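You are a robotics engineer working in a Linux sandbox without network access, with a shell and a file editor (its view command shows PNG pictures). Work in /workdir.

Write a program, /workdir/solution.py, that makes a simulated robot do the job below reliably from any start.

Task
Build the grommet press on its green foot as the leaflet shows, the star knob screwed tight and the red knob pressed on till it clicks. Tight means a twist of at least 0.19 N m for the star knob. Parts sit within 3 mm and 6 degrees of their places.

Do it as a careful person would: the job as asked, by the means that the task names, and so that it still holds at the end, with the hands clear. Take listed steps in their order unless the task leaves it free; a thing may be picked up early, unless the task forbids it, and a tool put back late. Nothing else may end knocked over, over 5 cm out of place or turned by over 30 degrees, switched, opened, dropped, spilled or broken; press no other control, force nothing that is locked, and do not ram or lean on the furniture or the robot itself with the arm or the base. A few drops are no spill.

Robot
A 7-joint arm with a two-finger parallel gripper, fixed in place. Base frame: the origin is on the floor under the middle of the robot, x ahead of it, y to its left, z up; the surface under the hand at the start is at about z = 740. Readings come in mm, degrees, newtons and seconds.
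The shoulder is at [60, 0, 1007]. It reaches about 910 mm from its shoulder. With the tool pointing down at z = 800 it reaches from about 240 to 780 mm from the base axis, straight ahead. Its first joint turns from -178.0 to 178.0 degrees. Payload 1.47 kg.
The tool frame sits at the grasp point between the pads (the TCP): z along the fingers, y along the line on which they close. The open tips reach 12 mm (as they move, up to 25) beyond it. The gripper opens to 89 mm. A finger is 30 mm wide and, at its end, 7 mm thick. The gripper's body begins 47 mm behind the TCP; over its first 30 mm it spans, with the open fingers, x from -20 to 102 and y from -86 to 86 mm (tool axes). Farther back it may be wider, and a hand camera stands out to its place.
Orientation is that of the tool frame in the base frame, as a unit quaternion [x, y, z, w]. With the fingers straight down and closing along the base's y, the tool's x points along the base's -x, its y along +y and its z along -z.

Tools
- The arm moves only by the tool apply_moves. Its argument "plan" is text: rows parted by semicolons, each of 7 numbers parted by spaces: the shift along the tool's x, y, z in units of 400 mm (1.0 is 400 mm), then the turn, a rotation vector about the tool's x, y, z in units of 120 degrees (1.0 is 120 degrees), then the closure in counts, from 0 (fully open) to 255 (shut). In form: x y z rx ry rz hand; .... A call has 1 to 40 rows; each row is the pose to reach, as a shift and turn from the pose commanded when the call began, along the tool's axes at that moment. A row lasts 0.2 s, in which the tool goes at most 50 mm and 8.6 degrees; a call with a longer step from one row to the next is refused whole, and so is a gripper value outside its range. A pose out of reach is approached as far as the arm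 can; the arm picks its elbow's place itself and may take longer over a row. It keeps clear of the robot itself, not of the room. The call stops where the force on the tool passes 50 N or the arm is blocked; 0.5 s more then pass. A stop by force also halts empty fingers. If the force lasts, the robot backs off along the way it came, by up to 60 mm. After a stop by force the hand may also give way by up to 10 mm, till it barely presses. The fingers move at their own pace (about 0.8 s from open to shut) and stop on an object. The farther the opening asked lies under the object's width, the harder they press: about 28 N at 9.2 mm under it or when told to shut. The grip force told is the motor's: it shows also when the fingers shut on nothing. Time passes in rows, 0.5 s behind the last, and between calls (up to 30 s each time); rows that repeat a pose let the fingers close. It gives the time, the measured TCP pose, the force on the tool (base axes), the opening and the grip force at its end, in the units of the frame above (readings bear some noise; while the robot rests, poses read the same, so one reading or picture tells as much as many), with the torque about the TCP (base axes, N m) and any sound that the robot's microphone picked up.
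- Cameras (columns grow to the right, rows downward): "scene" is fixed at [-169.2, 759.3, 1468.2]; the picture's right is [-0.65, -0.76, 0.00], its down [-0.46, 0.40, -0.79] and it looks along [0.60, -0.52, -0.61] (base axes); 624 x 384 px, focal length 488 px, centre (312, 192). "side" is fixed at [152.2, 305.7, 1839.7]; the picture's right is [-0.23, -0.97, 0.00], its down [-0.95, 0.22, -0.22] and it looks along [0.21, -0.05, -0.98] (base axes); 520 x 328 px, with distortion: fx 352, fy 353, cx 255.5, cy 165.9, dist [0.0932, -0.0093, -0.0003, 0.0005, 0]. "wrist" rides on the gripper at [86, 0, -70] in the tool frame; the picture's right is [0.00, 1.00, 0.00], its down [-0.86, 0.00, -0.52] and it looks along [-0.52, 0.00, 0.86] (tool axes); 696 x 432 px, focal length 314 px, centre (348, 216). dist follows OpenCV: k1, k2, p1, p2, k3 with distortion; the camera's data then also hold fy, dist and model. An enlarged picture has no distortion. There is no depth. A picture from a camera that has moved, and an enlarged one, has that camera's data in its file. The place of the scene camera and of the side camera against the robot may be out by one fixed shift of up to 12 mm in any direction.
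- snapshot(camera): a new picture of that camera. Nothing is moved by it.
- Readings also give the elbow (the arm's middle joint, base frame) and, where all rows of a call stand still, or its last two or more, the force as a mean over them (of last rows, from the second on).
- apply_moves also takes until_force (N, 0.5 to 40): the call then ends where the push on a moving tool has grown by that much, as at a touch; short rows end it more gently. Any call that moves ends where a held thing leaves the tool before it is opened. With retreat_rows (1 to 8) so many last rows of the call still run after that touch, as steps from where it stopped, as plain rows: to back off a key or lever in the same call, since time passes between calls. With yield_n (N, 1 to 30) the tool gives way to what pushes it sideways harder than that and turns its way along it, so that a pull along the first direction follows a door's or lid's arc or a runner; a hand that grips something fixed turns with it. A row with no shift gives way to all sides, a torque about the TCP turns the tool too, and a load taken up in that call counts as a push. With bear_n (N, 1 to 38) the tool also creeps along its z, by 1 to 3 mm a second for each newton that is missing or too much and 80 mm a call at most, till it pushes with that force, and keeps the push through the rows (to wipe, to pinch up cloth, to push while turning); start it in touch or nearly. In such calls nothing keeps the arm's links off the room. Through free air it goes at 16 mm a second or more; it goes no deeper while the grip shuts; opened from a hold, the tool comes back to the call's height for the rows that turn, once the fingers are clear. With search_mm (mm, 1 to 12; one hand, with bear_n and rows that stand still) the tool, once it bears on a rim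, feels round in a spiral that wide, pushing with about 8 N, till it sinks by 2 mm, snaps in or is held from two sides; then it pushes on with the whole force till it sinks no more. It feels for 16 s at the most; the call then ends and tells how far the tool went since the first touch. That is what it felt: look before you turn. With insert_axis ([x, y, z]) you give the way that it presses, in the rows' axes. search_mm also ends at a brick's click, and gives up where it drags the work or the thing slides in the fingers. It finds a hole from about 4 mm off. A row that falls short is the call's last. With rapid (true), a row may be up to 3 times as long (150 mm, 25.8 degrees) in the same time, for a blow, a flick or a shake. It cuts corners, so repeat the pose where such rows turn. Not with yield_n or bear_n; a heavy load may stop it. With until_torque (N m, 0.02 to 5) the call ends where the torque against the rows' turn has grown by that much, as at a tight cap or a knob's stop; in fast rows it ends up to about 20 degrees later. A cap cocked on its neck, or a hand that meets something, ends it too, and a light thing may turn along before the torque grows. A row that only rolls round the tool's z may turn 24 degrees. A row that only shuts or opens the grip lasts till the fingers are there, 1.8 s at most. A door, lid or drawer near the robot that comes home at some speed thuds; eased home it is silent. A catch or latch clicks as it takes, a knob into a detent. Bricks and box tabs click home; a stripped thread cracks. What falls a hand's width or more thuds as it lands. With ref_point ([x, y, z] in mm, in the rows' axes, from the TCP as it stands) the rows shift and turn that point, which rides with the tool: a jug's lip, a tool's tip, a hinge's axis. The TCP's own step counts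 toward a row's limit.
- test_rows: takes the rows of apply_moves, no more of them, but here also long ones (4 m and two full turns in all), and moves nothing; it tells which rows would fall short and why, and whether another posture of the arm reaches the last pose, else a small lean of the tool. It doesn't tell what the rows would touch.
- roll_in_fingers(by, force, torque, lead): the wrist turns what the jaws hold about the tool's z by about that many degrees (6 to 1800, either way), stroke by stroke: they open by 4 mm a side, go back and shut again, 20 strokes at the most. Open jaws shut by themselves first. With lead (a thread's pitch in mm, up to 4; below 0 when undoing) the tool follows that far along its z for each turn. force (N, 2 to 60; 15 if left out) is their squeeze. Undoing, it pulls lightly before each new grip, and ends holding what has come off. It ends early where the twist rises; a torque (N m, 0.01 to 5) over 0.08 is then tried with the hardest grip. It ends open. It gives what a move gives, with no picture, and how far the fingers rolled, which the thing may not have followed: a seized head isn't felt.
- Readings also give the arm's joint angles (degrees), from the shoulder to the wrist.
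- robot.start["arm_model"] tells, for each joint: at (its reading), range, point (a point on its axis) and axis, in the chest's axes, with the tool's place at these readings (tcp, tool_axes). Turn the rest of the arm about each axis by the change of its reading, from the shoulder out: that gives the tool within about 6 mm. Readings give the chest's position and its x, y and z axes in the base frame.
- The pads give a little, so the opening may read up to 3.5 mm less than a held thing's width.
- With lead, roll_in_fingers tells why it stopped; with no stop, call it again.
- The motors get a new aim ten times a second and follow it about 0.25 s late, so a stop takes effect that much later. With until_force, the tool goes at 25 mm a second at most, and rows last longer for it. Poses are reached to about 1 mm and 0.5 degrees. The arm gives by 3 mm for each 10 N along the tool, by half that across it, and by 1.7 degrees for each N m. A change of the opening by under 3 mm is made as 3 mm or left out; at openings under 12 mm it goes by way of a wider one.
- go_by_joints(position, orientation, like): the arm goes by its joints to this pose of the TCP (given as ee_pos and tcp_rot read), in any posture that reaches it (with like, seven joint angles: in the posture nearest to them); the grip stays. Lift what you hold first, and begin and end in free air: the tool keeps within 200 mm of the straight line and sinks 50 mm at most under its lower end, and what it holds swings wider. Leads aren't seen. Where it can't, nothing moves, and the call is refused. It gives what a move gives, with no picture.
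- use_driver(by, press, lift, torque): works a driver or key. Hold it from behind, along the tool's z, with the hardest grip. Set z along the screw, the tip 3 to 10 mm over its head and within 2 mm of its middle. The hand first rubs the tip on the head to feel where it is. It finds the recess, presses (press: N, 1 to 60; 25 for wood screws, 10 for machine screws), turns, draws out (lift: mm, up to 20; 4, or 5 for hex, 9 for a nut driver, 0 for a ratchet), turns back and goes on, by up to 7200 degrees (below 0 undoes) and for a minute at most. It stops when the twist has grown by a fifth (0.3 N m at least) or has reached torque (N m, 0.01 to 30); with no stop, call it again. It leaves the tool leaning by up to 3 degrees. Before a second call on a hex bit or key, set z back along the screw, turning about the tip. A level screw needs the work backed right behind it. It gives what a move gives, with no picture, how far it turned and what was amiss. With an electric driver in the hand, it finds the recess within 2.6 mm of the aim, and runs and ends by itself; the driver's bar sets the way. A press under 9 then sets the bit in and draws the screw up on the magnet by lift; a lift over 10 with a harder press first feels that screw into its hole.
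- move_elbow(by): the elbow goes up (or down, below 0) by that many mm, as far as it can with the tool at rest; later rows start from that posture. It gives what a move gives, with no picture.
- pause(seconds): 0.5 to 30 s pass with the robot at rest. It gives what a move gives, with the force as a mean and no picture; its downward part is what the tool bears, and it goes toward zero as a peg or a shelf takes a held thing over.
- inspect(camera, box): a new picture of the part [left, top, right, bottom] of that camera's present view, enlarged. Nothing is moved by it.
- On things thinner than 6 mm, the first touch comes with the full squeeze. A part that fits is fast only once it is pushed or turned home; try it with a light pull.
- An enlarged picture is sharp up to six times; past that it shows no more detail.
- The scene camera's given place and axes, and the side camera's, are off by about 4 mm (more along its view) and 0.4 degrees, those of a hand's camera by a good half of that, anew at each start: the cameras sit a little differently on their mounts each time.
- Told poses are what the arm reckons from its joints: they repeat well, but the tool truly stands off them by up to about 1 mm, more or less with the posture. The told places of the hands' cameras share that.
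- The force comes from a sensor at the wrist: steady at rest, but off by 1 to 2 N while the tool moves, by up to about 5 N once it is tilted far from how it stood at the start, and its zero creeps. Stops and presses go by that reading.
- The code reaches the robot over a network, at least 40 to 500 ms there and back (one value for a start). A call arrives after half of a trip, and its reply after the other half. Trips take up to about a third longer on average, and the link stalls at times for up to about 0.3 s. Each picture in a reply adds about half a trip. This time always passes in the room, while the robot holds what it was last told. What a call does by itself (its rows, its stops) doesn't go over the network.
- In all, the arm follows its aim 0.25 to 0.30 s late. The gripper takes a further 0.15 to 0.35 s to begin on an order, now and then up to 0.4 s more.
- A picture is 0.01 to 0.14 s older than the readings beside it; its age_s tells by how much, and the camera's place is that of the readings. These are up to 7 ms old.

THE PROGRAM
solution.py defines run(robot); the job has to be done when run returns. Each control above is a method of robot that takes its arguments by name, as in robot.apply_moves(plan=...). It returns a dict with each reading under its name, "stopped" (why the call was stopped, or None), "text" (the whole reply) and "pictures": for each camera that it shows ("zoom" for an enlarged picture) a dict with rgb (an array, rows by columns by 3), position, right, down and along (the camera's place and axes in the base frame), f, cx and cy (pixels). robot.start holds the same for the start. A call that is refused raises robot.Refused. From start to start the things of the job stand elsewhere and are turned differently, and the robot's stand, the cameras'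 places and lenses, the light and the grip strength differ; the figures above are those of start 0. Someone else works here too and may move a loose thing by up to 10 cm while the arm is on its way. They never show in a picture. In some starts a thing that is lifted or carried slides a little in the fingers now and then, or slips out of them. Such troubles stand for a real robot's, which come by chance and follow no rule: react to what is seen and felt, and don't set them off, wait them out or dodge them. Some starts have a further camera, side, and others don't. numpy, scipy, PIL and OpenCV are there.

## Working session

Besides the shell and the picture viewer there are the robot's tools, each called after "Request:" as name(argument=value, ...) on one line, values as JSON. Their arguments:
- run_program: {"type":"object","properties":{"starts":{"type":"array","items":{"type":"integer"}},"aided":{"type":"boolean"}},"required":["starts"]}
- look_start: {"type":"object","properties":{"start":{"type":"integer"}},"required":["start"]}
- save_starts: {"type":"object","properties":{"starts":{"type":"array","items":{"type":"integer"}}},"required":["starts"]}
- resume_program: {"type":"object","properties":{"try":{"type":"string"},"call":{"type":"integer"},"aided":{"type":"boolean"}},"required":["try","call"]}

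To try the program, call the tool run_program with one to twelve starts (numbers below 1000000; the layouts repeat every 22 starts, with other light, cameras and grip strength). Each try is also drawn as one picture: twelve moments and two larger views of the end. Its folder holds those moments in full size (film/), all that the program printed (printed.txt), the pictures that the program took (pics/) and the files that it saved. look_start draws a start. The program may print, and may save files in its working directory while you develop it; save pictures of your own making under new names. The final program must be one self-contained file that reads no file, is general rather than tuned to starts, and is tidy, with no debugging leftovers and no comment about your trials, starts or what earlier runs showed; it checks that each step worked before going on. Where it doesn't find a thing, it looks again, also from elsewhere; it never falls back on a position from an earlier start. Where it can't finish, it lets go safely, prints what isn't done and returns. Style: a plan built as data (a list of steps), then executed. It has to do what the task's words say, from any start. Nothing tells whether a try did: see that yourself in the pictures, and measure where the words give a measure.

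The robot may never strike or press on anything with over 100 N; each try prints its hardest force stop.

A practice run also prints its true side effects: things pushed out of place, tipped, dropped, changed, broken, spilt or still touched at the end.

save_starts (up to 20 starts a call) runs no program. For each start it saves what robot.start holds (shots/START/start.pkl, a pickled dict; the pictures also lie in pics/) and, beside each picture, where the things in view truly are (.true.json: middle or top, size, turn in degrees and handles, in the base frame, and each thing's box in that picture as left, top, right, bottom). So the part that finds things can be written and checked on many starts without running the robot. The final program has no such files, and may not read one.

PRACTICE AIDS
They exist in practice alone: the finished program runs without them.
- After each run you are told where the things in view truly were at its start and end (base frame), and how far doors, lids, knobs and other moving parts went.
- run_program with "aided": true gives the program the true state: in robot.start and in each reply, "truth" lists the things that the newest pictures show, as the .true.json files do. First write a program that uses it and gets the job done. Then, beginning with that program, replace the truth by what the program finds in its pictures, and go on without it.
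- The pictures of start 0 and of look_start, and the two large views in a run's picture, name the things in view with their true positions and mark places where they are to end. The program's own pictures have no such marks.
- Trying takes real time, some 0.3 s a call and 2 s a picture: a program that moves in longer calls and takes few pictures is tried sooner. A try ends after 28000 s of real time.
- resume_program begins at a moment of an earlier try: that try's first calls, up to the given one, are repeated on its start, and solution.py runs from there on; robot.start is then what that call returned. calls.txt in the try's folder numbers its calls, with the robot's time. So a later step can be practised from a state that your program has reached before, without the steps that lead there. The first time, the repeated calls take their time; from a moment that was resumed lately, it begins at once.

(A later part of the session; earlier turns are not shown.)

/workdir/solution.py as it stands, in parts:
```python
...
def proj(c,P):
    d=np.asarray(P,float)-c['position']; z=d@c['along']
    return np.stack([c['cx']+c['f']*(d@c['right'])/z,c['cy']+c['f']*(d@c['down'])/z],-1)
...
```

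View /workdir/tmp/a.png

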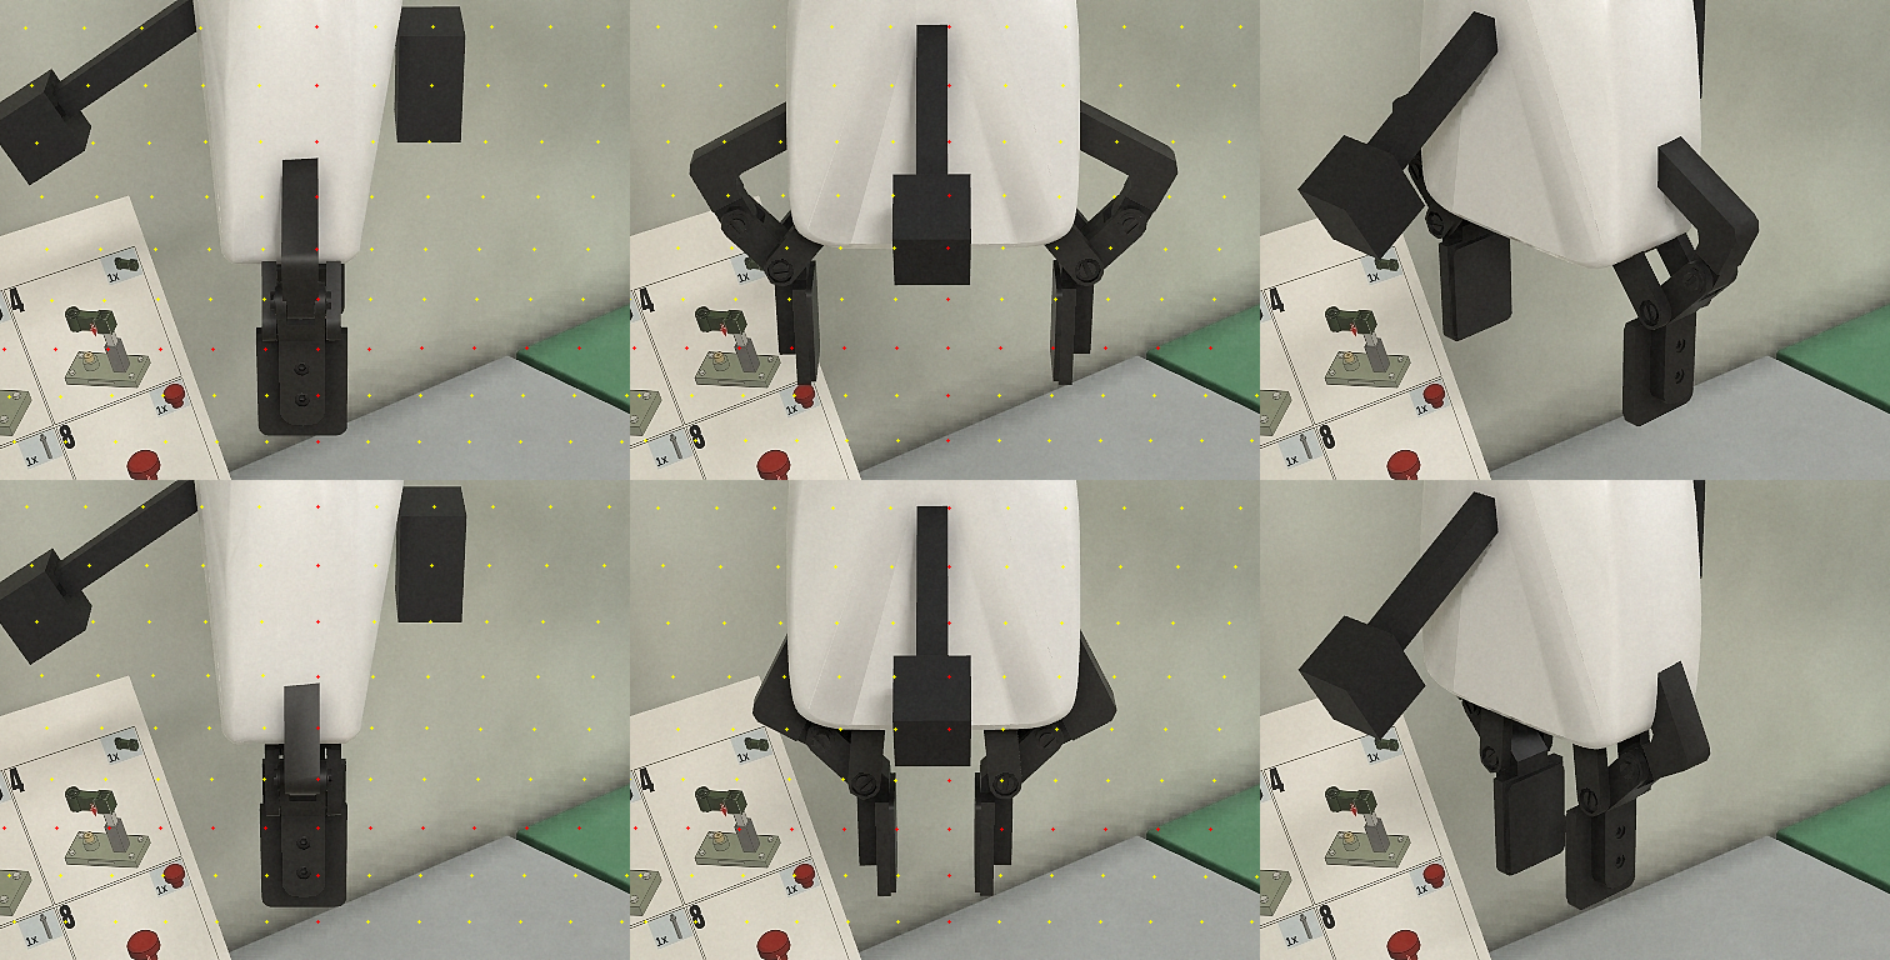

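```bash
cd /workdir
mkdir -p dev/src; cat > dev/src/10_geometry.py <<'EOF'
"""Builds the grommet press: finds the parts with the cameras and fits them in the leaflet's order.

Lengths are in mm, angles in degrees, forces in N. Poses are 4 x 4 matrices in the base frame.
"""
from collections import namedtuple
from itertools import product

import cv2
import numpy as np
from scipy.spatial.transform import Rotation

TABLE = 740.0
UP = np.array([0.0, 0.0, 1.0])


# ---------------------------------------------------------------- poses

def frame(at=(0, 0, 0), turn=(0, 0, 0)):
    """The pose with this origin and this rotation vector."""
    pose = np.eye(4)
    pose[:3, :3] = Rotation.from_rotvec(np.asarray(turn, float), degrees=True).as_matrix()
    pose[:3, 3] = at
    return pose


def standing(x, y, yaw=0.0, height=0.0):
    """The pose of an upright thing whose underside is at this height over the table."""
    return frame((x, y, TABLE + height), (0, 0, yaw))


def shifted(pose, by):
    return frame(by) @ pose


def raised(pose, by):
    return shifted(pose, (0, 0, by))


def inverse(pose):
    return np.linalg.inv(pose)


def apply(pose, points):
    return np.asarray(points, float) @ pose[:3, :3].T + pose[:3, 3]


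def turn_of(pose):
    return Rotation.from_matrix(pose[:3, :3]).as_rotvec(degrees=True)


def yaw_of(pose):
    return np.degrees(np.arctan2(pose[1, 0], pose[0, 0]))


def tilt_of(pose):
    return np.degrees(np.arccos(np.clip(pose[2, 2], -1, 1)))


def wrap(angle, period=360.0):
    return (angle + period / 2) % period - period / 2


def unit(vectors):
    return vectors / (np.linalg.norm(vectors, axis=-1, keepdims=True) + 1e-12)


def grid(*axes):
    return np.stack(np.meshgrid(*axes, indexing="ij"), -1).reshape(-1, len(axes))


def span(reach, step):
    """Even steps from -reach to reach, with zero among them."""
    count = int(np.ceil(reach / step))
    return np.arange(-count, count + 1) * step


# ---------------------------------------------------------------- shapes

class Body:
    """An upright solid: a round, box or star section whose size follows (size, height) pairs.

    A box is longer along x by twice `longer`; `bore` is a hole of the same section;
    `lean` moves the section along y for each mm of height.
    """

    LOBE = 2.6

    def __init__(self, section, outer, bore=(), at=(0, 0), longer=0.0, lean=0.0, smooth=()):
        self.section, self.at, self.longer, self.lean = section, np.array(at, float), longer, lean
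        self.outer = np.array(outer, float)
        self.bore = np.array(bore, float).reshape(-1, 2)
        self.smooth = smooth

    def size_at(self, x, y):
        if self.section == "box":
            return np.maximum(np.abs(x) - self.longer, np.abs(y))
        if self.section == "star":
            return np.hypot(x, y) - self.LOBE * np.cos(6 * np.arctan2(y, x))
        return np.hypot(x, y)

    def depth(self, points, hollow=True):
        """About how far the points lie inside the solid; below zero outside."""
        z = points[..., 2]
        size = self.size_at(points[..., 0] - self.at[0], points[..., 1] - self.at[1] - self.lean * z)
        depth = np.minimum(np.interp(z, self.outer[:, 1], self.outer[:, 0]) - size,
                           np.minimum(z - self.outer[0, 1], self.outer[-1, 1] - z))
        if hollow and len(self.bore):
            bore = np.interp(z, self.bore[:, 1], self.bore[:, 0], left=-99)
            depth = np.minimum(depth, size - bore)
        return depth

    def outline(self, size, z, count):
        """Points round the section, with their directions."""
        if self.section == "box":
            corners = self.corners(size, z)
            sides = np.roll(corners, -1, 0) - corners
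            along = (np.arange(count // 4) + 1) / (count // 4 + 1)
            points = corners[:, None] + along[:, None] * sides[:, None]
            return points.reshape(-1, 3), np.repeat(unit(sides), count // 4, 0)
        angle = (np.arange(count) + 0.5) * 2 * np.pi / count
        radius = size + (self.LOBE * np.cos(6 * angle) if self.section == "star" else 0)
        points = np.stack([radius * np.cos(angle), radius * np.sin(angle), 0 * angle], 1)
        return points + [*self.at, z], unit(np.roll(points, -1, 0) - np.roll(points, 1, 0))

    def corners(self, size, z):
        a, b = size + self.longer, size
        return np.array([[a, b, z], [-a, b, z], [-a, -b, z], [a, -b, z]]) + [*self.at, 0] + [0, self.lean * z, 0]

    def flanks(self, size, z, eye):
        """Where the upright lines that a camera at `eye` sees cross this height."""
        if self.section == "box":
            return self.corners(size, z)
        way = eye[:2] - self.at
        half = np.arccos(min(1.0, size / (np.linalg.norm(way) + 1e-6)))
        angle = np.arctan2(way[1], way[0]) + np.array([half, -half])
        return np.stack([size * np.cos(angle), size * np.sin(angle), 0 * angle], 1) + [*self.at, z]

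    def edges(self, eye):
        """Points on the solid's edges and on its outline as seen from `eye`, with their directions."""
        found = []
        for index, (size, z) in enumerate(np.vstack([self.outer, self.bore])):
            if index not in self.smooth:
                count = 96 if self.section == "star" else 4 * int(np.clip(round(0.7 * size + 3), 6, 18))
                found.append(self.outline(size, z, count))
        for low, high in zip(self.outer, self.outer[1:]):
            count = int(min(high[1] - low[1], 64) / 4)
            if count and self.section != "star":
                start, end = self.flanks(*low, eye), self.flanks(*high, eye)
                along = (np.arange(count) + 0.5) / count
                points = start[:, None] + along[:, None] * (end - start)[:, None]
                found.append((points.reshape(-1, 3), np.repeat(unit(end - start), count, 0)))
        return found


class Shape:
    """A thing made of bodies; its origin lies in its underside."""

    def __init__(self, *bodies):
        self.bodies = bodies
        self.height = max(body.outer[-1, 1] for body in bodies)
        self.hull = [np.vstack([body.corners(size, z) if body.section == "box" else body.outline(size, z, 24)[0]
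                                for size, z in body.outer]) for body in bodies]
        points = np.vstack(self.hull)
        self.middle = (points.min(0) + points.max(0)) / 2
        self.radius = np.linalg.norm(points - self.middle, axis=1).max()

    def depth(self, points, hollow=True):
        return np.max([body.depth(points, hollow) for body in self.bodies], axis=0)

    def edges(self, eye):
        """The edge points that the thing doesn't itself hide from `eye`, with their directions."""
        found = [edge for body in self.bodies for edge in body.edges(eye)]
        points, ways = np.vstack([edge[0] for edge in found]), np.vstack([edge[1] for edge in found])
        steps = np.concatenate([[0.3, 0.7], np.arange(1.2, 12, 1.0), np.arange(12, min(2 * self.radius, 150), 2.5)])
        rays = points[:, None] + steps[:, None] * unit(eye - points)[:, None]
        seen = self.depth(rays).max(1) < 0.05
        return points[seen], ways[seen]
EOF
cat > dev/src/30_vision.py <<'EOF'


# ---------------------------------------------------------------- pictures and edge fitting

class View:
    """A picture with its camera; `free` marks the pixels that nothing known is in front of."""

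    def __init__(self, picture, mount=None):
        self.rgb = np.ascontiguousarray(picture["rgb"])
        self.f = picture["f"]
        self.centre = np.array([picture["cx"], picture["cy"]]) - 0.5
        axes = np.column_stack([picture["right"], picture["down"], picture["along"]])
        self.told = frame(picture["position"], Rotation.from_matrix(axes).as_rotvec(degrees=True))
        self.pose = self.told if mount is None else self.told @ mount
        self.free = np.ones(self.rgb.shape[:2], np.uint8)
        self.tone = np.sqrt(self.rgb.astype(np.float32) + 8)
        self.slopes = {}

    @property
    def eye(self):
        return self.pose[:3, 3]

    def local(self, points):
        return (points - self.eye) @ self.pose[:3, :3]

    def project(self, points):
        local = self.local(points)
        return self.centre + self.f * local[..., :2] / np.maximum(local[..., 2:], 1.0)

    def scale(self, point):
        """Pixels to the mm at this point."""
        return self.f / max(self.local(point)[2], 1.0)

    def silhouette(self, shape, pose):
        mask = np.zeros_like(self.free)
        for points in shape.hull:
            pixels = np.clip(self.project(apply(pose, points)), -20000, 20000)
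            cv2.fillConvexPoly(mask, cv2.convexHull(np.round(pixels).astype(np.int32)), 1)
        return mask

    def cover(self, shape, pose, margin=1.5):
        """Leaves out the pixels of a thing that stands in the way."""
        width = 2 * int(min(25, margin * self.scale(apply(pose, shape.middle)))) + 3
        self.free[cv2.dilate(self.silhouette(shape, pose), np.ones((width, width), np.uint8)) > 0] = 0

    def shows(self, pixels):
        return sample(self.free, pixels, cv2.INTER_NEAREST) > 0

    def slope(self, blur):
        """The products of the colour's slopes at this blur, and the level of their grain."""
        blur = 0.8 * 1.5 ** max(0, round(np.log(blur / 0.8) / np.log(1.5)))
        if blur not in self.slopes:
            tone = cv2.GaussianBlur(self.tone, (0, 0), blur)
            dx, dy = (cv2.Sobel(tone, cv2.CV_32F, *order, scale=blur / 8) for order in ((1, 0), (0, 1)))
            products = np.dstack([(dx * dx).sum(2), (dx * dy).sum(2), (dy * dy).sum(2)])
            self.slopes[blur] = products, np.sqrt(np.median(products[::4, ::4, 0]))
        return self.slopes[blur]

    def edge_strength(self, pixels, normals, blur):
        """How steeply the colour changes along the normals rather than across them, in units of a faint edge."""
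        products, grain = self.slope(blur)
        xx, xy, yy = np.moveaxis(sample(products, pixels), -1, 0)
        across = normals[..., 0] ** 2 * xx + 2 * normals[..., 0] * normals[..., 1] * xy + normals[..., 1] ** 2 * yy
        along = xx + yy - across
        return np.maximum(np.sqrt(np.maximum(across, 0)) - np.sqrt(np.maximum(along, 0)), 0) / (0.05 + 2 * grain)

    def edges(self, shape, pose):
        """The shape's edge points in view: in its own frame, as pixels, and their normals in the picture."""
        points, ways = shape.edges(apply(inverse(pose), self.eye))
        pixels = self.project(apply(pose, points))
        along = unit(self.project(apply(pose, points + 0.1 * ways)) - pixels)
        seen = self.shows(pixels)
        return points[seen], pixels[seen], (along[:, ::-1] * [1, -1])[seen]


def sample(image, pixels, method=cv2.INTER_LINEAR):
    """The image's values at the pixels; zero outside it."""
    flat = pixels.reshape(-1, 2).astype(np.float32)
    padded = np.vstack([flat, np.zeros((1024 - len(flat) % 1024, 2), np.float32)]).reshape(-1, 1024, 2)
    values = cv2.remap(image, padded, None, method)
    return values.reshape(-1, *image.shape[2:])[:len(flat)].reshape(pixels.shape[:-1] + image.shape[2:])


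def nudged(shape, pose, change):
    """The pose after a shift and a turn about the shape's middle, both in the shape's own axes."""
    return pose @ frame(shape.middle + change[:3], change[3:]) @ frame(-shape.middle)


def edge_scores(shape, pose, views, changes, width):
    """How well the shape's edges, taken as `width` mm wide, match the views after each change: 0 to 1."""
    turns = Rotation.from_rotvec(changes[:, 3:], degrees=True).as_matrix()
    total, count = np.zeros(len(changes)), 0
    for view in views:
        points, _, normals = view.edges(shape, pose)
        stride = 1 + len(points) * len(changes) // 400000
        points, normals = points[::stride] - shape.middle, normals[::stride]
        if len(points):
            moved = points @ turns.transpose(0, 2, 1) + shape.middle + changes[:, None, :3]
            blur = width * view.scale(apply(pose, shape.middle))
            strength = view.edge_strength(view.project(apply(pose, moved)), normals, blur)
            total += stride * (strength / (strength + 1)).sum(1)
            count += stride * len(points)
    return total / max(count, 30)


def edge_score(shape, pose, views, width=0.15):
    return edge_scores(shape, pose, views, np.zeros((1, 6)), width)[0]


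def search(shape, pose, views, reach, step):
    """The best pose on a grid; `reach` gives how far to look in each shift and turn."""
    steps = [step] * 3 + [np.degrees(1.5 * step / shape.radius)] * 3
    changes = grid(*(span(far, by) for far, by in zip(reach, steps)))
    return nudged(shape, pose, changes[np.argmax(edge_scores(shape, pose, views, changes, 0.55 * step))])


def edge_offsets(view, pixels, normals, reach):
    """How far along its normal each point's edge lies, in pixels, and how sure that is."""
    step = max(0.5, reach / 6)
    offsets = np.arange(-12, 13) * step
    strength = view.edge_strength(pixels[:, None] + offsets[:, None] * normals[:, None], normals[:, None], step)
    before, here, after = strength[:, :-2], strength[:, 1:-1], strength[:, 2:]
    merit = (here > before) * (here >= after) * here ** 2 / (here ** 2 + 1) * np.exp(-(offsets[1:-1] / reach) ** 2)
    best = np.arange(len(pixels)), merit.argmax(1)
    fine = 0.5 * (after[best] - before[best]) / np.maximum(2 * here[best] - before[best] - after[best], 1e-6)
    return offsets[1:-1][best[1]] + step * np.clip(fine, -0.5, 0.5), merit[best]


def edge_equations(shape, pose, view, reach):
    """Linear equations that tie changes of the pose and of the camera's mount to the edges found, in mm."""
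    points, pixels, normals = view.edges(shape, pose)
    scale = view.scale(apply(pose, shape.middle))
    offsets, weights = edge_offsets(view, pixels, normals, max(reach * scale, 1.2))
    local = view.local(apply(pose, points))
    pull = np.column_stack([normals, -(normals * local[:, :2]).sum(1) / local[:, 2]]) * view.f / local[:, 2:] / scale
    own = pull @ view.pose[:3, :3].T @ pose[:3, :3]
    rows = np.hstack([own, np.radians(np.cross(points - shape.middle, own)), -pull, -np.radians(np.cross(local, pull))])
    return rows, offsets / scale, weights


def refine(shape, pose, views, spread, reaches=(1.2, 0.8, 0.5, 0.35, 0.25), mount_spread=None):
    """Fits the shape's edges to the views; `spread` tells how far each shift and turn may be out.

    With `mount_spread` the mount of the views' camera is fitted too, and the views are set by it.
    """
    spread = np.concatenate([spread, np.zeros(6) if mount_spread is None else mount_spread])
    change, start = np.zeros(12), pose
    for reach in reaches:
        found = [edge_equations(shape, pose, view, reach) for view in views]
        rows, offsets, weights = (np.concatenate(column) for column in zip(*found))
        scaled, step = rows * spread, np.zeros(12)
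        for _ in range(4):
            trust = weights / (1 + ((offsets - scaled @ step) / (0.6 * reach)) ** 2) / (2.5 * reach) ** 2
            step = np.linalg.solve(scaled.T @ (trust[:, None] * scaled) + np.eye(12), scaled.T @ (trust * offsets) - change)
        change += step
        pose = nudged(shape, start, (change * spread)[:6])
        if mount_spread is not None:
            for view in views:
                view.pose = view.told @ frame(*(change * spread)[6:].reshape(2, 3))
    return pose
EOF
cat > dev/tools.py <<'EOF'
import sys, glob, pickle, types, numpy as np, cv2
def load(upto=99):
    m=types.ModuleType('S'); src=''.join(open(f).read() for f in sorted(glob.glob('/workdir/dev/src/*.py')) if int(f.split('/')[-1][:2])<=upto)
    open('/tmp/S_src.py','w').write(src); sys.modules['S']=m
    exec(compile(src,'/tmp/S_src.py','exec'),m.__dict__); return m
def draw(view,items,scale=1.0,cols=((0,255,255),(255,0,255),(255,128,0),(0,255,0),(0,0,255),(255,255,0),(255,255,255)),gamma=0.8):
    im=(255*(view.rgb[:,:,::-1]/255.)**gamma).astype(np.uint8)
    im=cv2.resize(im,None,fx=scale,fy=scale,interpolation=cv2.INTER_CUBIC)
    for i,(sh,pose) in enumerate(items):
        _,px,_=view.edges(sh,pose)
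        for u in px: cv2.circle(im,tuple(np.round(((u+.5)*scale-.5)*8).astype(int)),7,cols[i%len(cols)],-1,cv2.LINE_AA,3)
    return im
def sheet(ims,cols,path,size=None):
    if size: ims=[cv2.resize(i,size,interpolation=cv2.INTER_AREA) for i in ims]
    while len(ims)%cols: ims=ims+[np.zeros_like(ims[0])]
    cv2.imwrite(path,np.vstack([np.hstack(ims[i:i+cols]) for i in range(0,len(ims),cols)]))
EOF
cat > dev/t1.py <<'EOF'
from tools import *
S=load(); from S import *
np.set_printoptions(precision=2,suppress=True,linewidth=150)
o=pickle.load(open('/workdir/runs/004_start0/out.pkl','rb')); o2=pickle.load(open('/workdir/runs/005_start0/out.pkl','rb'))
def tri(obs):
    A=np.zeros((3,3)); b=np.zeros(3)
    for c,uv in obs:
        v=View(c); d=unit(v.pose[:3,:3]@np.r_[(np.array(uv)-v.centre)/v.f,1]); M=np.eye(3)-np.outer(d,d); A+=M; b+=M@v.eye
    return np.linalg.solve(A,b)
print('stud top',tri([(o['stud',180],(303,312)),(o['stud',115],(327,350))]))
print('col corner',tri([(o['stud',180],(230,171)),(o['stud',115],(238,300))]),tri([(o['stud',180],(380,169)),(o['stud',115],(293,186))]))
print('boss',tri([(o['boss',180],(306,241)),(o['boss',115],(325,282))]))
print('bolt',tri([(o['foot',180],(538,138)),(o['foot',115],(358,-2))]),tri([(o['foot',180],(517,274)),(o['foot',115],(504,68))]),tri([(o['foot',180],(137,142)),(o['foot',115],(217,339))]))
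ims=[o2[k]['rgb'][:,:,::-1] for k in [('foot',90),('foot',0),('foot',-90),('press head',90),('press head',0),('steel ram',0)]]
sheet(ims,3,'/workdir/tmp/a.png')
EOF
cd dev; python3 t1.py
```

```text
stud top [520.51 190.28 874.27]
col corner [510.93 180.35 855.29] [510.74 200.07 855.26]
boss [519.89 270.23 776.63]
bolt [490.3  307.62 769.63] [550.4  309.73 765.13] [491.14 150.09 765.45]
```

View /workdir/tmp/a.png

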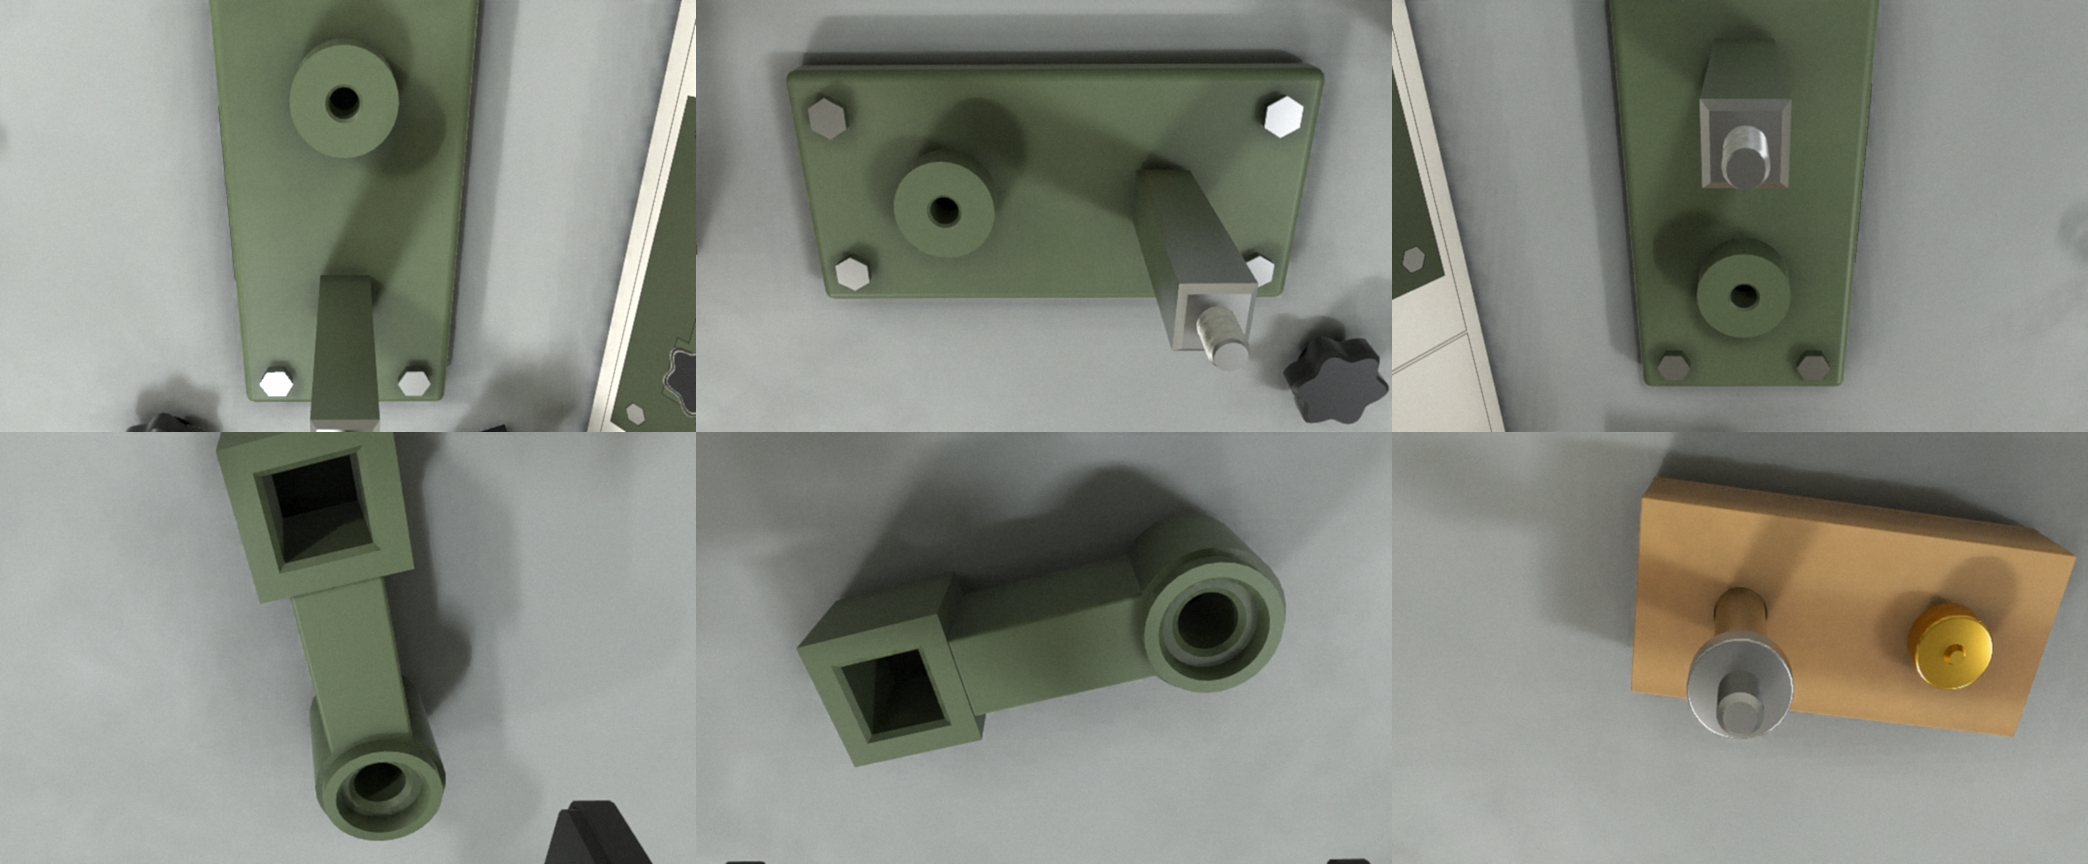

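```bash
cd /workdir/dev; cat > t2.py <<'EOF'
from tools import *
S=load(); from S import *
from scipy.optimize import least_squares
np.set_printoptions(precision=2,suppress=True,linewidth=150)
o=pickle.load(open('/workdir/runs/004_start0/out.pkl','rb')); o2=pickle.load(open('/workdir/runs/005_start0/out.pkl','rb'))
def ringfit(shape,pose,views,reach=1.0):
    """per ring: change of size and height"""
    for bi,b in enumerate(shape.bodies):
        for ri,(size,z) in enumerate(np.vstack([b.outer,b.bore])):
            cur=np.array([size,z,b.longer,0.]); n=0
            for rc in (reach,reach*.6,reach*.4,.25):
                A=[];B=[];W=[]
                for v in views:
                    eye=apply(inverse(pose),v.eye); L=b.longer
                    def pts(c):
                        b.longer=c[2]; p,t=b.outline(c[0],c[1],96); b.longer=L; return p+[c[3],0,0],t
                    p0,_=b.outline(size,z,96)
                    steps=np.r_[.3,.7,np.arange(1.2,150,1.)]
                    seen=shape.depth(p0[:,None]+steps[:,None]*unit(eye-p0)[:,None]).max(1)<.05
                    p,t=pts(cur); px=v.project(apply(pose,p)); al=unit(v.project(apply(pose,p+.1*t))-px); nr=al[:,::-1]*[1,-1]
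                    seen&=v.shows(px)
                    if seen.sum()<2: continue
                    sc=v.scale(apply(pose,p.mean(0))); off,w=edge_offsets(v,px[seen],nr[seen],max(1.2,rc*sc))
                    J=np.stack([((v.project(apply(pose,pts(cur+d*.01)[0]))-px)*nr).sum(1)/.01/sc for d in np.eye(4)],1)
                    A.append(J[seen]);B.append(off/sc);W.append(w)
                if not A: break
                A=np.vstack(A);B=np.concatenate(B);W=np.concatenate(W); d=np.zeros(4); n=len(B)
                for _ in range(5):
                    w=W/(1+((B-A@d)/(.5*rc))**2); d=np.linalg.solve(A.T@(w[:,None]*A)+np.diag([.05,.05,.05 if b.longer else 1e6,.05]),A.T@(w*B))
                cur+=d
            if n: print(' body',bi,'ring',ri,(float(size),float(z)),'->',cur,'n',n,'w %.2f'%w.mean())
if __name__=='__main__':
    FOOT=Shape(Body('box',[(42,0),(42,18)],longer=50,at=(40,0)),
      Body('box',[(10,18),(10,115),(8,117)]),Body('round',[(5,117),(5,133),(4,134)]),
      Body('round',[(18,18),(18,36)],[(5,20),(5,35),(6,36)],at=(80,0)),
      *[Body('round',[(6.2,18),(6.2,25)],at=(40+x,y)) for x in(-80,80) for y in(-30,30)])
    views=[View(o2[n,y]) for n in('foot','stud','boss') for y in (180,90,0,-90)]
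    pose=standing(520,230-40,90)
    pose=refine(FOOT,pose,views,[2,2,0,0,0,2],(2,1.5,1,.7,.5,.3,.2),mount_spread=[2,2,2,.3,.3,.3])
    M=inverse(views[0].told)@views[0].pose; print(pose[:3,3],yaw_of(pose),M[:3,3],turn_of(M),edge_score(FOOT,pose,views))
    ringfit(FOOT,pose,views,1.2)
    sheet([draw(v,[(FOOT,pose)]) for v in views[0:2]+views[4:6]+views[8:10]],2,'/workdir/tmp/a.png')
EOF
time python3 t2.py
```

```text
[520.57 190.41 740.  ] 90.0243735151139 [ 0.07 -0.47  0.02] [-0.02 -0.    0.23] 0.6610587974522948
 body 0 ring 0 (42.0, 0.0) -> [42.41  0.15 50.   -0.  ] n 48 w 0.37
 body 0 ring 1 (42.0, 18.0) -> [41.69 20.18 49.89  0.7 ] n 488 w 0.22
 body 1 ring 0 (10.0, 18.0) -> [10.07 19.98  0.   -0.09] n 146 w 0.32
 body 1 ring 1 (10.0, 115.0) -> [ 10.05 115.    -0.     0.01] n 610 w 0.56
 body 1 ring 2 (8.0, 117.0) -> [  8.02 117.04   0.     0.  ] n 574 w 0.47
 body 2 ring 0 (5.0, 117.0) -> [  5.01 117.67   0.     0.01] n 351 w 0.56
 body 2 ring 1 (5.0, 133.0) -> [  4.52 133.06   0.     0.01] n 672 w 0.34
 body 2 ring 2 (4.0, 134.0) -> [  4.   134.01   0.     0.05] n 672 w 0.45
 body 3 ring 0 (18.0, 18.0) -> [17.86 19.11  0.   -0.01] n 373 w 0.29
 body 3 ring 1 (18.0, 36.0) -> [18.01 35.75  0.    0.03] n 895 w 0.45
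 body 3 ring 2 (5.0, 20.0) -> [ 5.26 20.77  0.    0.02] n 246 w 0.36
 body 3 ring 3 (5.0, 35.0) -> [ 5.07 34.9   0.    0.  ] n 855 w 0.49
 body 3 ring 4 (6.0, 36.0) -> [ 5.88 37.    0.   -0.1 ] n 853 w 0.22
 body 4 ring 0 (6.2, 18.0) -> [ 6.55 19.88  0.   -0.08] n 233 w 0.23
 body 4 ring 1 (6.2, 25.0) -> [ 6.44 24.79  0.    0.06] n 444 w 0.34
 body 5 ring 0 (6.2, 18.0) -> [ 6.36 19.05  0.   -0.3 ] n 233 w 0.23
 body 5 ring 1 (6.2, 25.0) -> [ 6.51 24.44  0.   -0.1 ] n 443 w 0.33
 body 6 ring 0 (6.2, 18.0) -> [ 6.39 19.42  0.    0.1 ] n 314 w 0.23
 body 6 ring 1 (6.2, 25.0) -> [ 6.35 24.73  0.    0.02] n 550 w 0.31
 body 7 ring 0 (6.2, 18.0) -> [ 6.81 19.88  0.    0.18] n 306 w 0.22
 body 7 ring 1 (6.2, 25.0) -> [ 6.36 24.69  0.   -0.02] n 522 w 0.32
real	0m4.148s
user	0m3.999s
sys	0m0.324s
```

View /workdir/tmp/a.png

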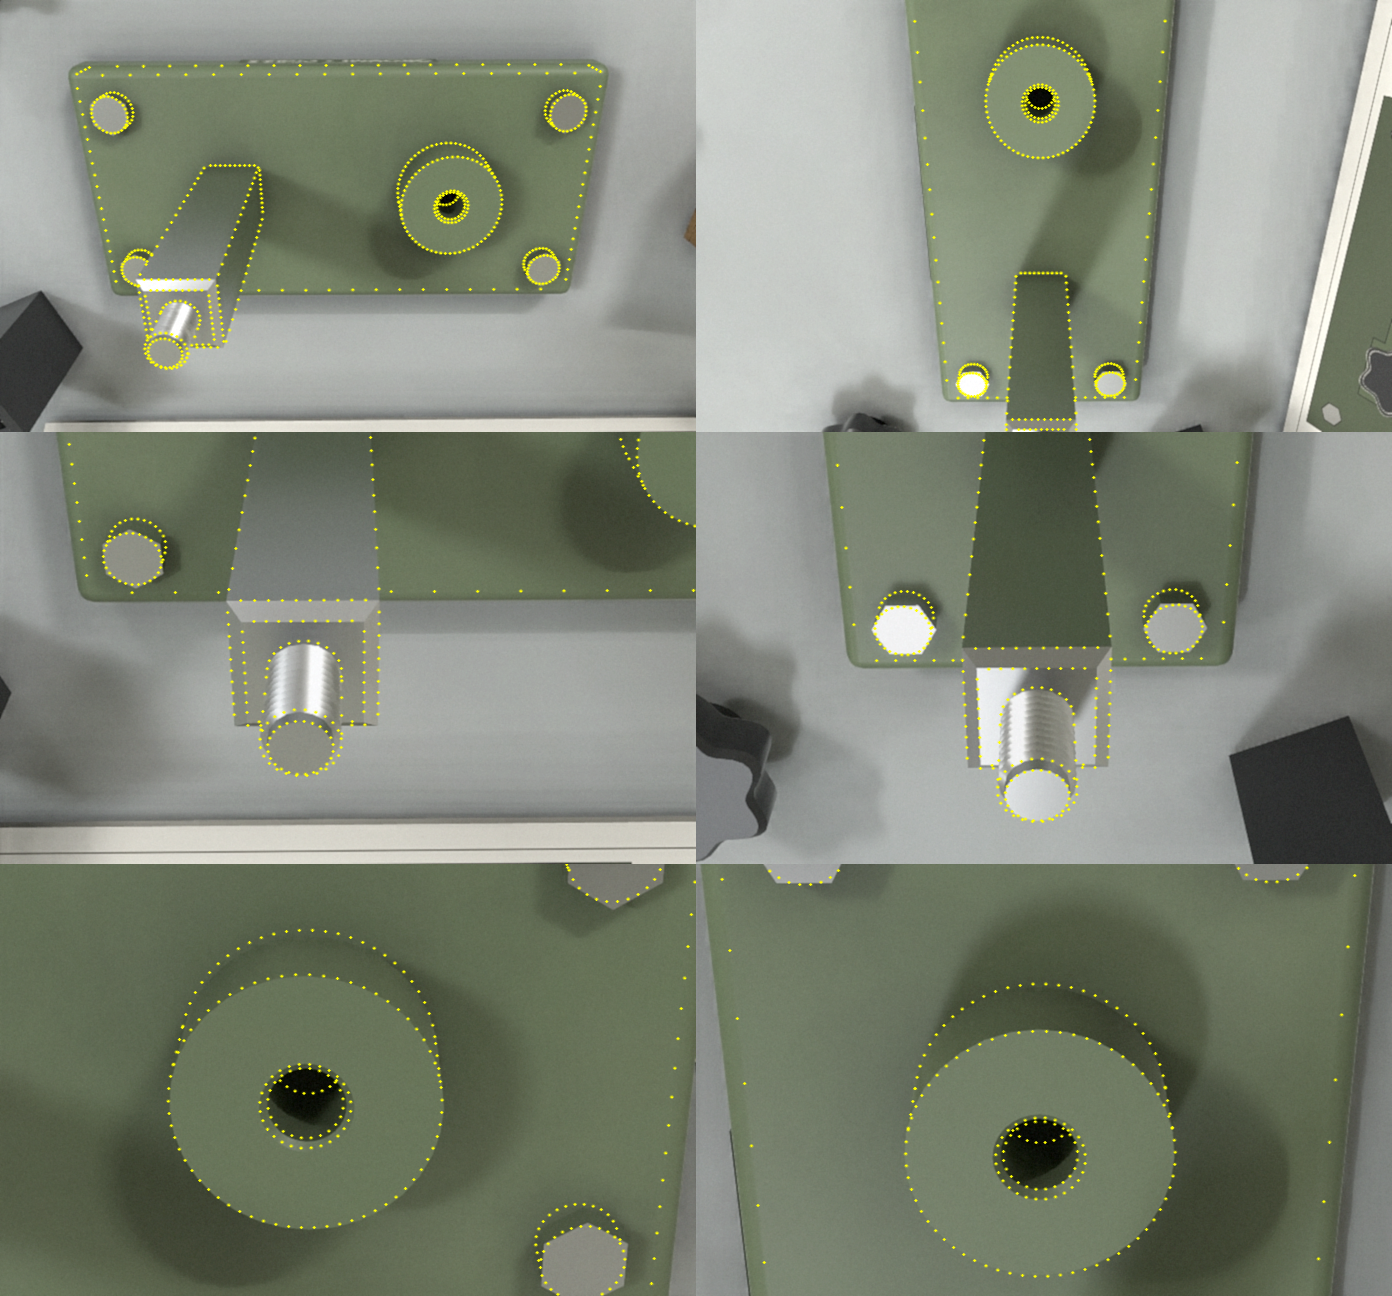

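```bash
cd /workdir/dev; cat > t3.py <<'EOF'
from t2 import *
FOOT=Shape(Body('box',[(44,1),(44,19)],longer=50,at=(40,0)),
  Body('box',[(10,20),(10,115),(8,117)]),Body('round',[(5,117),(5,131),(4,134)]),
  Body('round',[(18,20),(18,36)],[(5.3,20),(5.3,34.5),(6.5,36)],at=(80,0)),
  *[Body('round',[(6.5,20),(6.5,25)],at=(40+x,y)) for x in(-80,80) for y in(-30,30)])
views=[View(o2[n,y]) for n in('foot','stud','boss') for y in (180,90,0,-90)]
pose=refine(FOOT,standing(520.5,190.4,90),views,[2,2,0,0,0,2],(1,.7,.5,.3,.2),mount_spread=[2,2,2,.3,.3,.3])
M=inverse(views[0].told)@views[0].pose; print(pose[:3,3],yaw_of(pose),M[:3,3],turn_of(M),edge_score(FOOT,pose,views))
ringfit(Shape(*FOOT.bodies[:4]),pose,views,1.0)
ims=[]
P={'brass die':(Shape(Body('round',[(5,0),(5,14)]),Body('round',[(11,14),(11,26)]),Body('round',[(3,26),(2,29)])),standing(521,407,0,22)),
'square riser':(Shape(Body('box',[(16,0),(16,64)],[(10.5,0),(10.5,62.5),(12,64)])),standing(589,91,113)),
'press head':(Shape(Body('box',[(18,0),(18,34)],[(10.5,0),(10.5,32.5),(12,34)]),Body('box',[(11,4),(11,30)],longer=17,at=(42,0)),Body('round',[(17,0),(17,34)],[(7.5,0),(7.5,32.5),(9,34)],at=(80,0)),Body('round',[(15,34),(15,39)],[(11,34),(11,37.5),(12.5,39)],at=(80,0))),standing(583+40*np.cos(np.radians(104)),-85+40*np.sin(np.radians(104)),104+180)),
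'return spring':(Shape(Body('round',[(10.1,1),(10.1,29)],[(8.1,1),(8.1,29)])),standing(350,275)),
'steel ram':(Shape(Body('round',[(7,0),(7,82)]),Body('round',[(12,82),(12,88)]),Body('round',[(4.5,88),(4.5,100.5),(3,102)])),standing(529,466,0,5)),
'star knob':(Shape(Body('round',[(11,0),(11,10)]),Body('star',[(18.4,10),(18.4,22),(16.6,24)])),standing(434,106,88)),
'palm knob':(Shape(Body('round',[(11,0),(11,17)]),Body('round',[(22,17),(22,26)])),standing(356,577))}
for n,(sh,pose) in P.items():
    vs=[View(o[n,y],M) for y in (180,115)]+[View(o2[n,y],M) for y in (-90,0,90) if (n,y) in o2]
    if n=='brass die': vs+=[View(o2['steel ram',y],M) for y in (0,90)]
    yaw=2 if n in('square riser','press head','star knob') else 0
    pose=refine(sh,pose,vs,[.7,.7,0,0,0,yaw],(1.5,1,.7,.5,.3))
    print(n,pose[:3,3],yaw_of(pose),edge_score(sh,pose,vs)); ringfit(sh,pose,vs,1.2)
    ims+=[draw(v,[(sh,pose)]) for v in (vs[:1] if len(vs)==2 else [vs[0],vs[3]])]
sheet(ims[:1]+ims[2:],3,'/workdir/tmp/a.png')
EOF
time python3 t3.py
```

```text
[520.57 190.4  740.  ] 90.02474895328885 [ 0.06 -0.72 -0.13] [-0.1  -0.    0.23] 0.7082112414447734
 body 0 ring 0 (44.0, 1.0) -> [43.93  0.9  50.   -0.  ] n 48 w 0.58
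 body 0 ring 1 (44.0, 19.0) -> [44.6  17.66 49.96 -0.02] n 475 w 0.41
 body 1 ring 0 (10.0, 20.0) -> [10.07 20.35  0.   -0.05] n 146 w 0.31
 body 1 ring 1 (10.0, 115.0) -> [ 10.06 115.    -0.     0.  ] n 613 w 0.55
 body 1 ring 2 (8.0, 117.0) -> [  8.03 117.06   0.    -0.01] n 576 w 0.47
 body 2 ring 0 (5.0, 117.0) -> [  5.01 117.65   0.     0.01] n 351 w 0.56
 body 2 ring 1 (5.0, 131.0) -> [  5.01 131.23   0.     0.01] n 488 w 0.29
 body 2 ring 2 (4.0, 134.0) -> [  4.01 133.98   0.     0.05] n 672 w 0.45
 body 3 ring 0 (18.0, 20.0) -> [17.83 19.32  0.    0.02] n 374 w 0.29
 body 3 ring 1 (18.0, 36.0) -> [18.01 35.95  0.    0.05] n 896 w 0.46
 body 3 ring 2 (5.3, 20.0) -> [ 5.3  20.97  0.    0.04] n 264 w 0.34
 body 3 ring 3 (5.3, 34.5) -> [ 5.07 35.11  0.    0.02] n 851 w 0.49
 body 3 ring 4 (6.5, 36.0) -> [ 6.21 36.12  0.    0.18] n 853 w 0.32
brass die [521.18 406.65 762.  ] 0.0 0.3764946682905589
 body 0 ring 0 (5.0, 0.0) -> [ 4.55  0.18  0.   -0.67] n 96 w 0.08
 body 1 ring 0 (11.0, 14.0) -> [10.31 13.81  0.    0.12] n 191 w 0.14
 body 1 ring 1 (11.0, 26.0) -> [10.91 28.71  0.    0.79] n 384 w 0.37
 body 2 ring 0 (3.0, 26.0) -> [ 2.85 29.56  0.    0.89] n 286 w 0.57
 body 2 ring 1 (2.0, 29.0) -> [ 1.98 29.32  0.   -0.03] n 384 w 0.19
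square riser [589.83  91.16 740.  ] 112.48538767624578 0.3755247453183331
 body 0 ring 0 (16.0, 0.0) -> [14.23 -0.48  0.    1.32] n 72 w 0.42
 body 0 ring 1 (16.0, 64.0) -> [16.82 61.41  0.   -1.79] n 192 w 0.31
 body 0 ring 3 (10.5, 62.5) -> [10.68 62.97  0.    0.17] n 192 w 0.21
 body 0 ring 4 (12.0, 64.0) -> [11.88 64.33 -0.   -0.02] n 192 w 0.34
press head [573.25 -46.18 740.  ] -75.8724875527187 0.3959937007035027
 body 0 ring 0 (18.0, 0.0) -> [18.64  0.12 -0.   -0.1 ] n 112 w 0.10
 body 0 ring 1 (18.0, 34.0) -> [18.49 33.96 -0.   -0.02] n 460 w 0.15
 body 0 ring 2 (10.5, 0.0) -> [10.86  0.26 -0.   -0.73] n 147 w 0.09
 body 0 ring 3 (10.5, 32.5) -> [10.41 32.57  0.    0.03] n 480 w 0.27
 body 0 ring 4 (12.0, 34.0) -> [11.59 34.92 -0.   -0.33] n 480 w 0.19
 body 1 ring 0 (11.0, 4.0) -> [ 9.78  4.1  17.   -0.  ] n 81 w 0.36
 body 1 ring 1 (11.0, 30.0) -> [10.54 29.58 17.   -0.  ] n 215 w 0.10
 body 2 ring 0 (17.0, 0.0) -> [16.92  2.96  0.    0.7 ] n 109 w 0.31
 body 2 ring 1 (17.0, 34.0) -> [16.97 34.83  0.   -0.28] n 342 w 0.10
 body 2 ring 2 (7.5, 0.0) -> [ 8.04 -1.14  0.   -0.13] n 41 w 0.19
 body 2 ring 3 (7.5, 32.5) -> [ 7.43 31.85  0.   -0.04] n 453 w 0.14
 body 2 ring 4 (9.0, 34.0) -> [ 8.91 34.29  0.    0.75] n 433 w 0.18
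 body 3 ring 0 (15.0, 34.0) -> [15.   34.14  0.    0.2 ] n 226 w 0.12
 body 3 ring 1 (15.0, 39.0) -> [15.32 37.96  0.    0.06] n 480 w 0.15
 body 3 ring 2 (11.0, 34.0) -> [12.06 31.39  0.   -0.1 ] n 250 w 0.16
 body 3 ring 3 (11.0, 37.5) -> [10.86 36.28  0.    0.17] n 480 w 0.19
 body 3 ring 4 (12.5, 39.0) -> [12.84 38.91  0.    0.21] n 480 w 0.16
return spring [350.14 275.17 740.  ] 0.0 0.506032685405084
 body 0 ring 0 (10.1, 1.0) -> [9.9  1.97 0.   0.4 ] n 95 w 0.21
 body 0 ring 1 (10.1, 29.0) -> [10.12 29.32  0.    0.02] n 192 w 0.31
 body 0 ring 2 (8.1, 1.0) -> [ 7.88 -0.17  0.    0.77] n 41 w 0.34
 body 0 ring 3 (8.1, 29.0) -> [ 8.13 28.66  0.    0.05] n 192 w 0.38
steel ram [529.05 466.19 745.  ] 0.0 0.30762242759105657
 body 0 ring 0 (7.0, 0.0) -> [ 6.88 -1.47  0.   -0.58] n 245 w 0.03
 body 1 ring 0 (12.0, 82.0) -> [11.94 85.48  0.    1.01] n 233 w 0.46
 body 1 ring 1 (12.0, 88.0) -> [11.97 87.58  0.   -0.05] n 459 w 0.17
 body 2 ring 0 (4.5, 88.0) -> [ 4.59 90.84  0.    1.11] n 254 w 0.39
 body 2 ring 1 (4.5, 100.5) -> [  4.69 101.71   0.     0.34] n 480 w 0.12
 body 2 ring 2 (3.0, 102.0) -> [  3.65 103.11   0.    -0.15] n 480 w 0.20
star knob [433.87 105.95 740.  ] 87.7167284921605 0.19168910832407757
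 body 1 ring 0 (18.4, 10.0) -> [18.03  9.15  0.    0.11] n 77 w 0.08
 body 1 ring 1 (18.4, 22.0) -> [18.47 22.76  0.   -0.14] n 192 w 0.11
 body 1 ring 2 (16.6, 24.0) -> [17.04 23.99  0.    0.06] n 192 w 0.10
palm knob [356.07 576.95 740.  ] 0.0 0.271984970477773
 body 1 ring 0 (22.0, 17.0) -> [22.09 18.58  0.    1.02] n 84 w 0.42
 body 1 ring 1 (22.0, 26.0) -> [22.43 25.9   0.   -0.14] n 192 w 0.09
real	0m4.703s
user	0m4.397s
sys	0m0.404s
```

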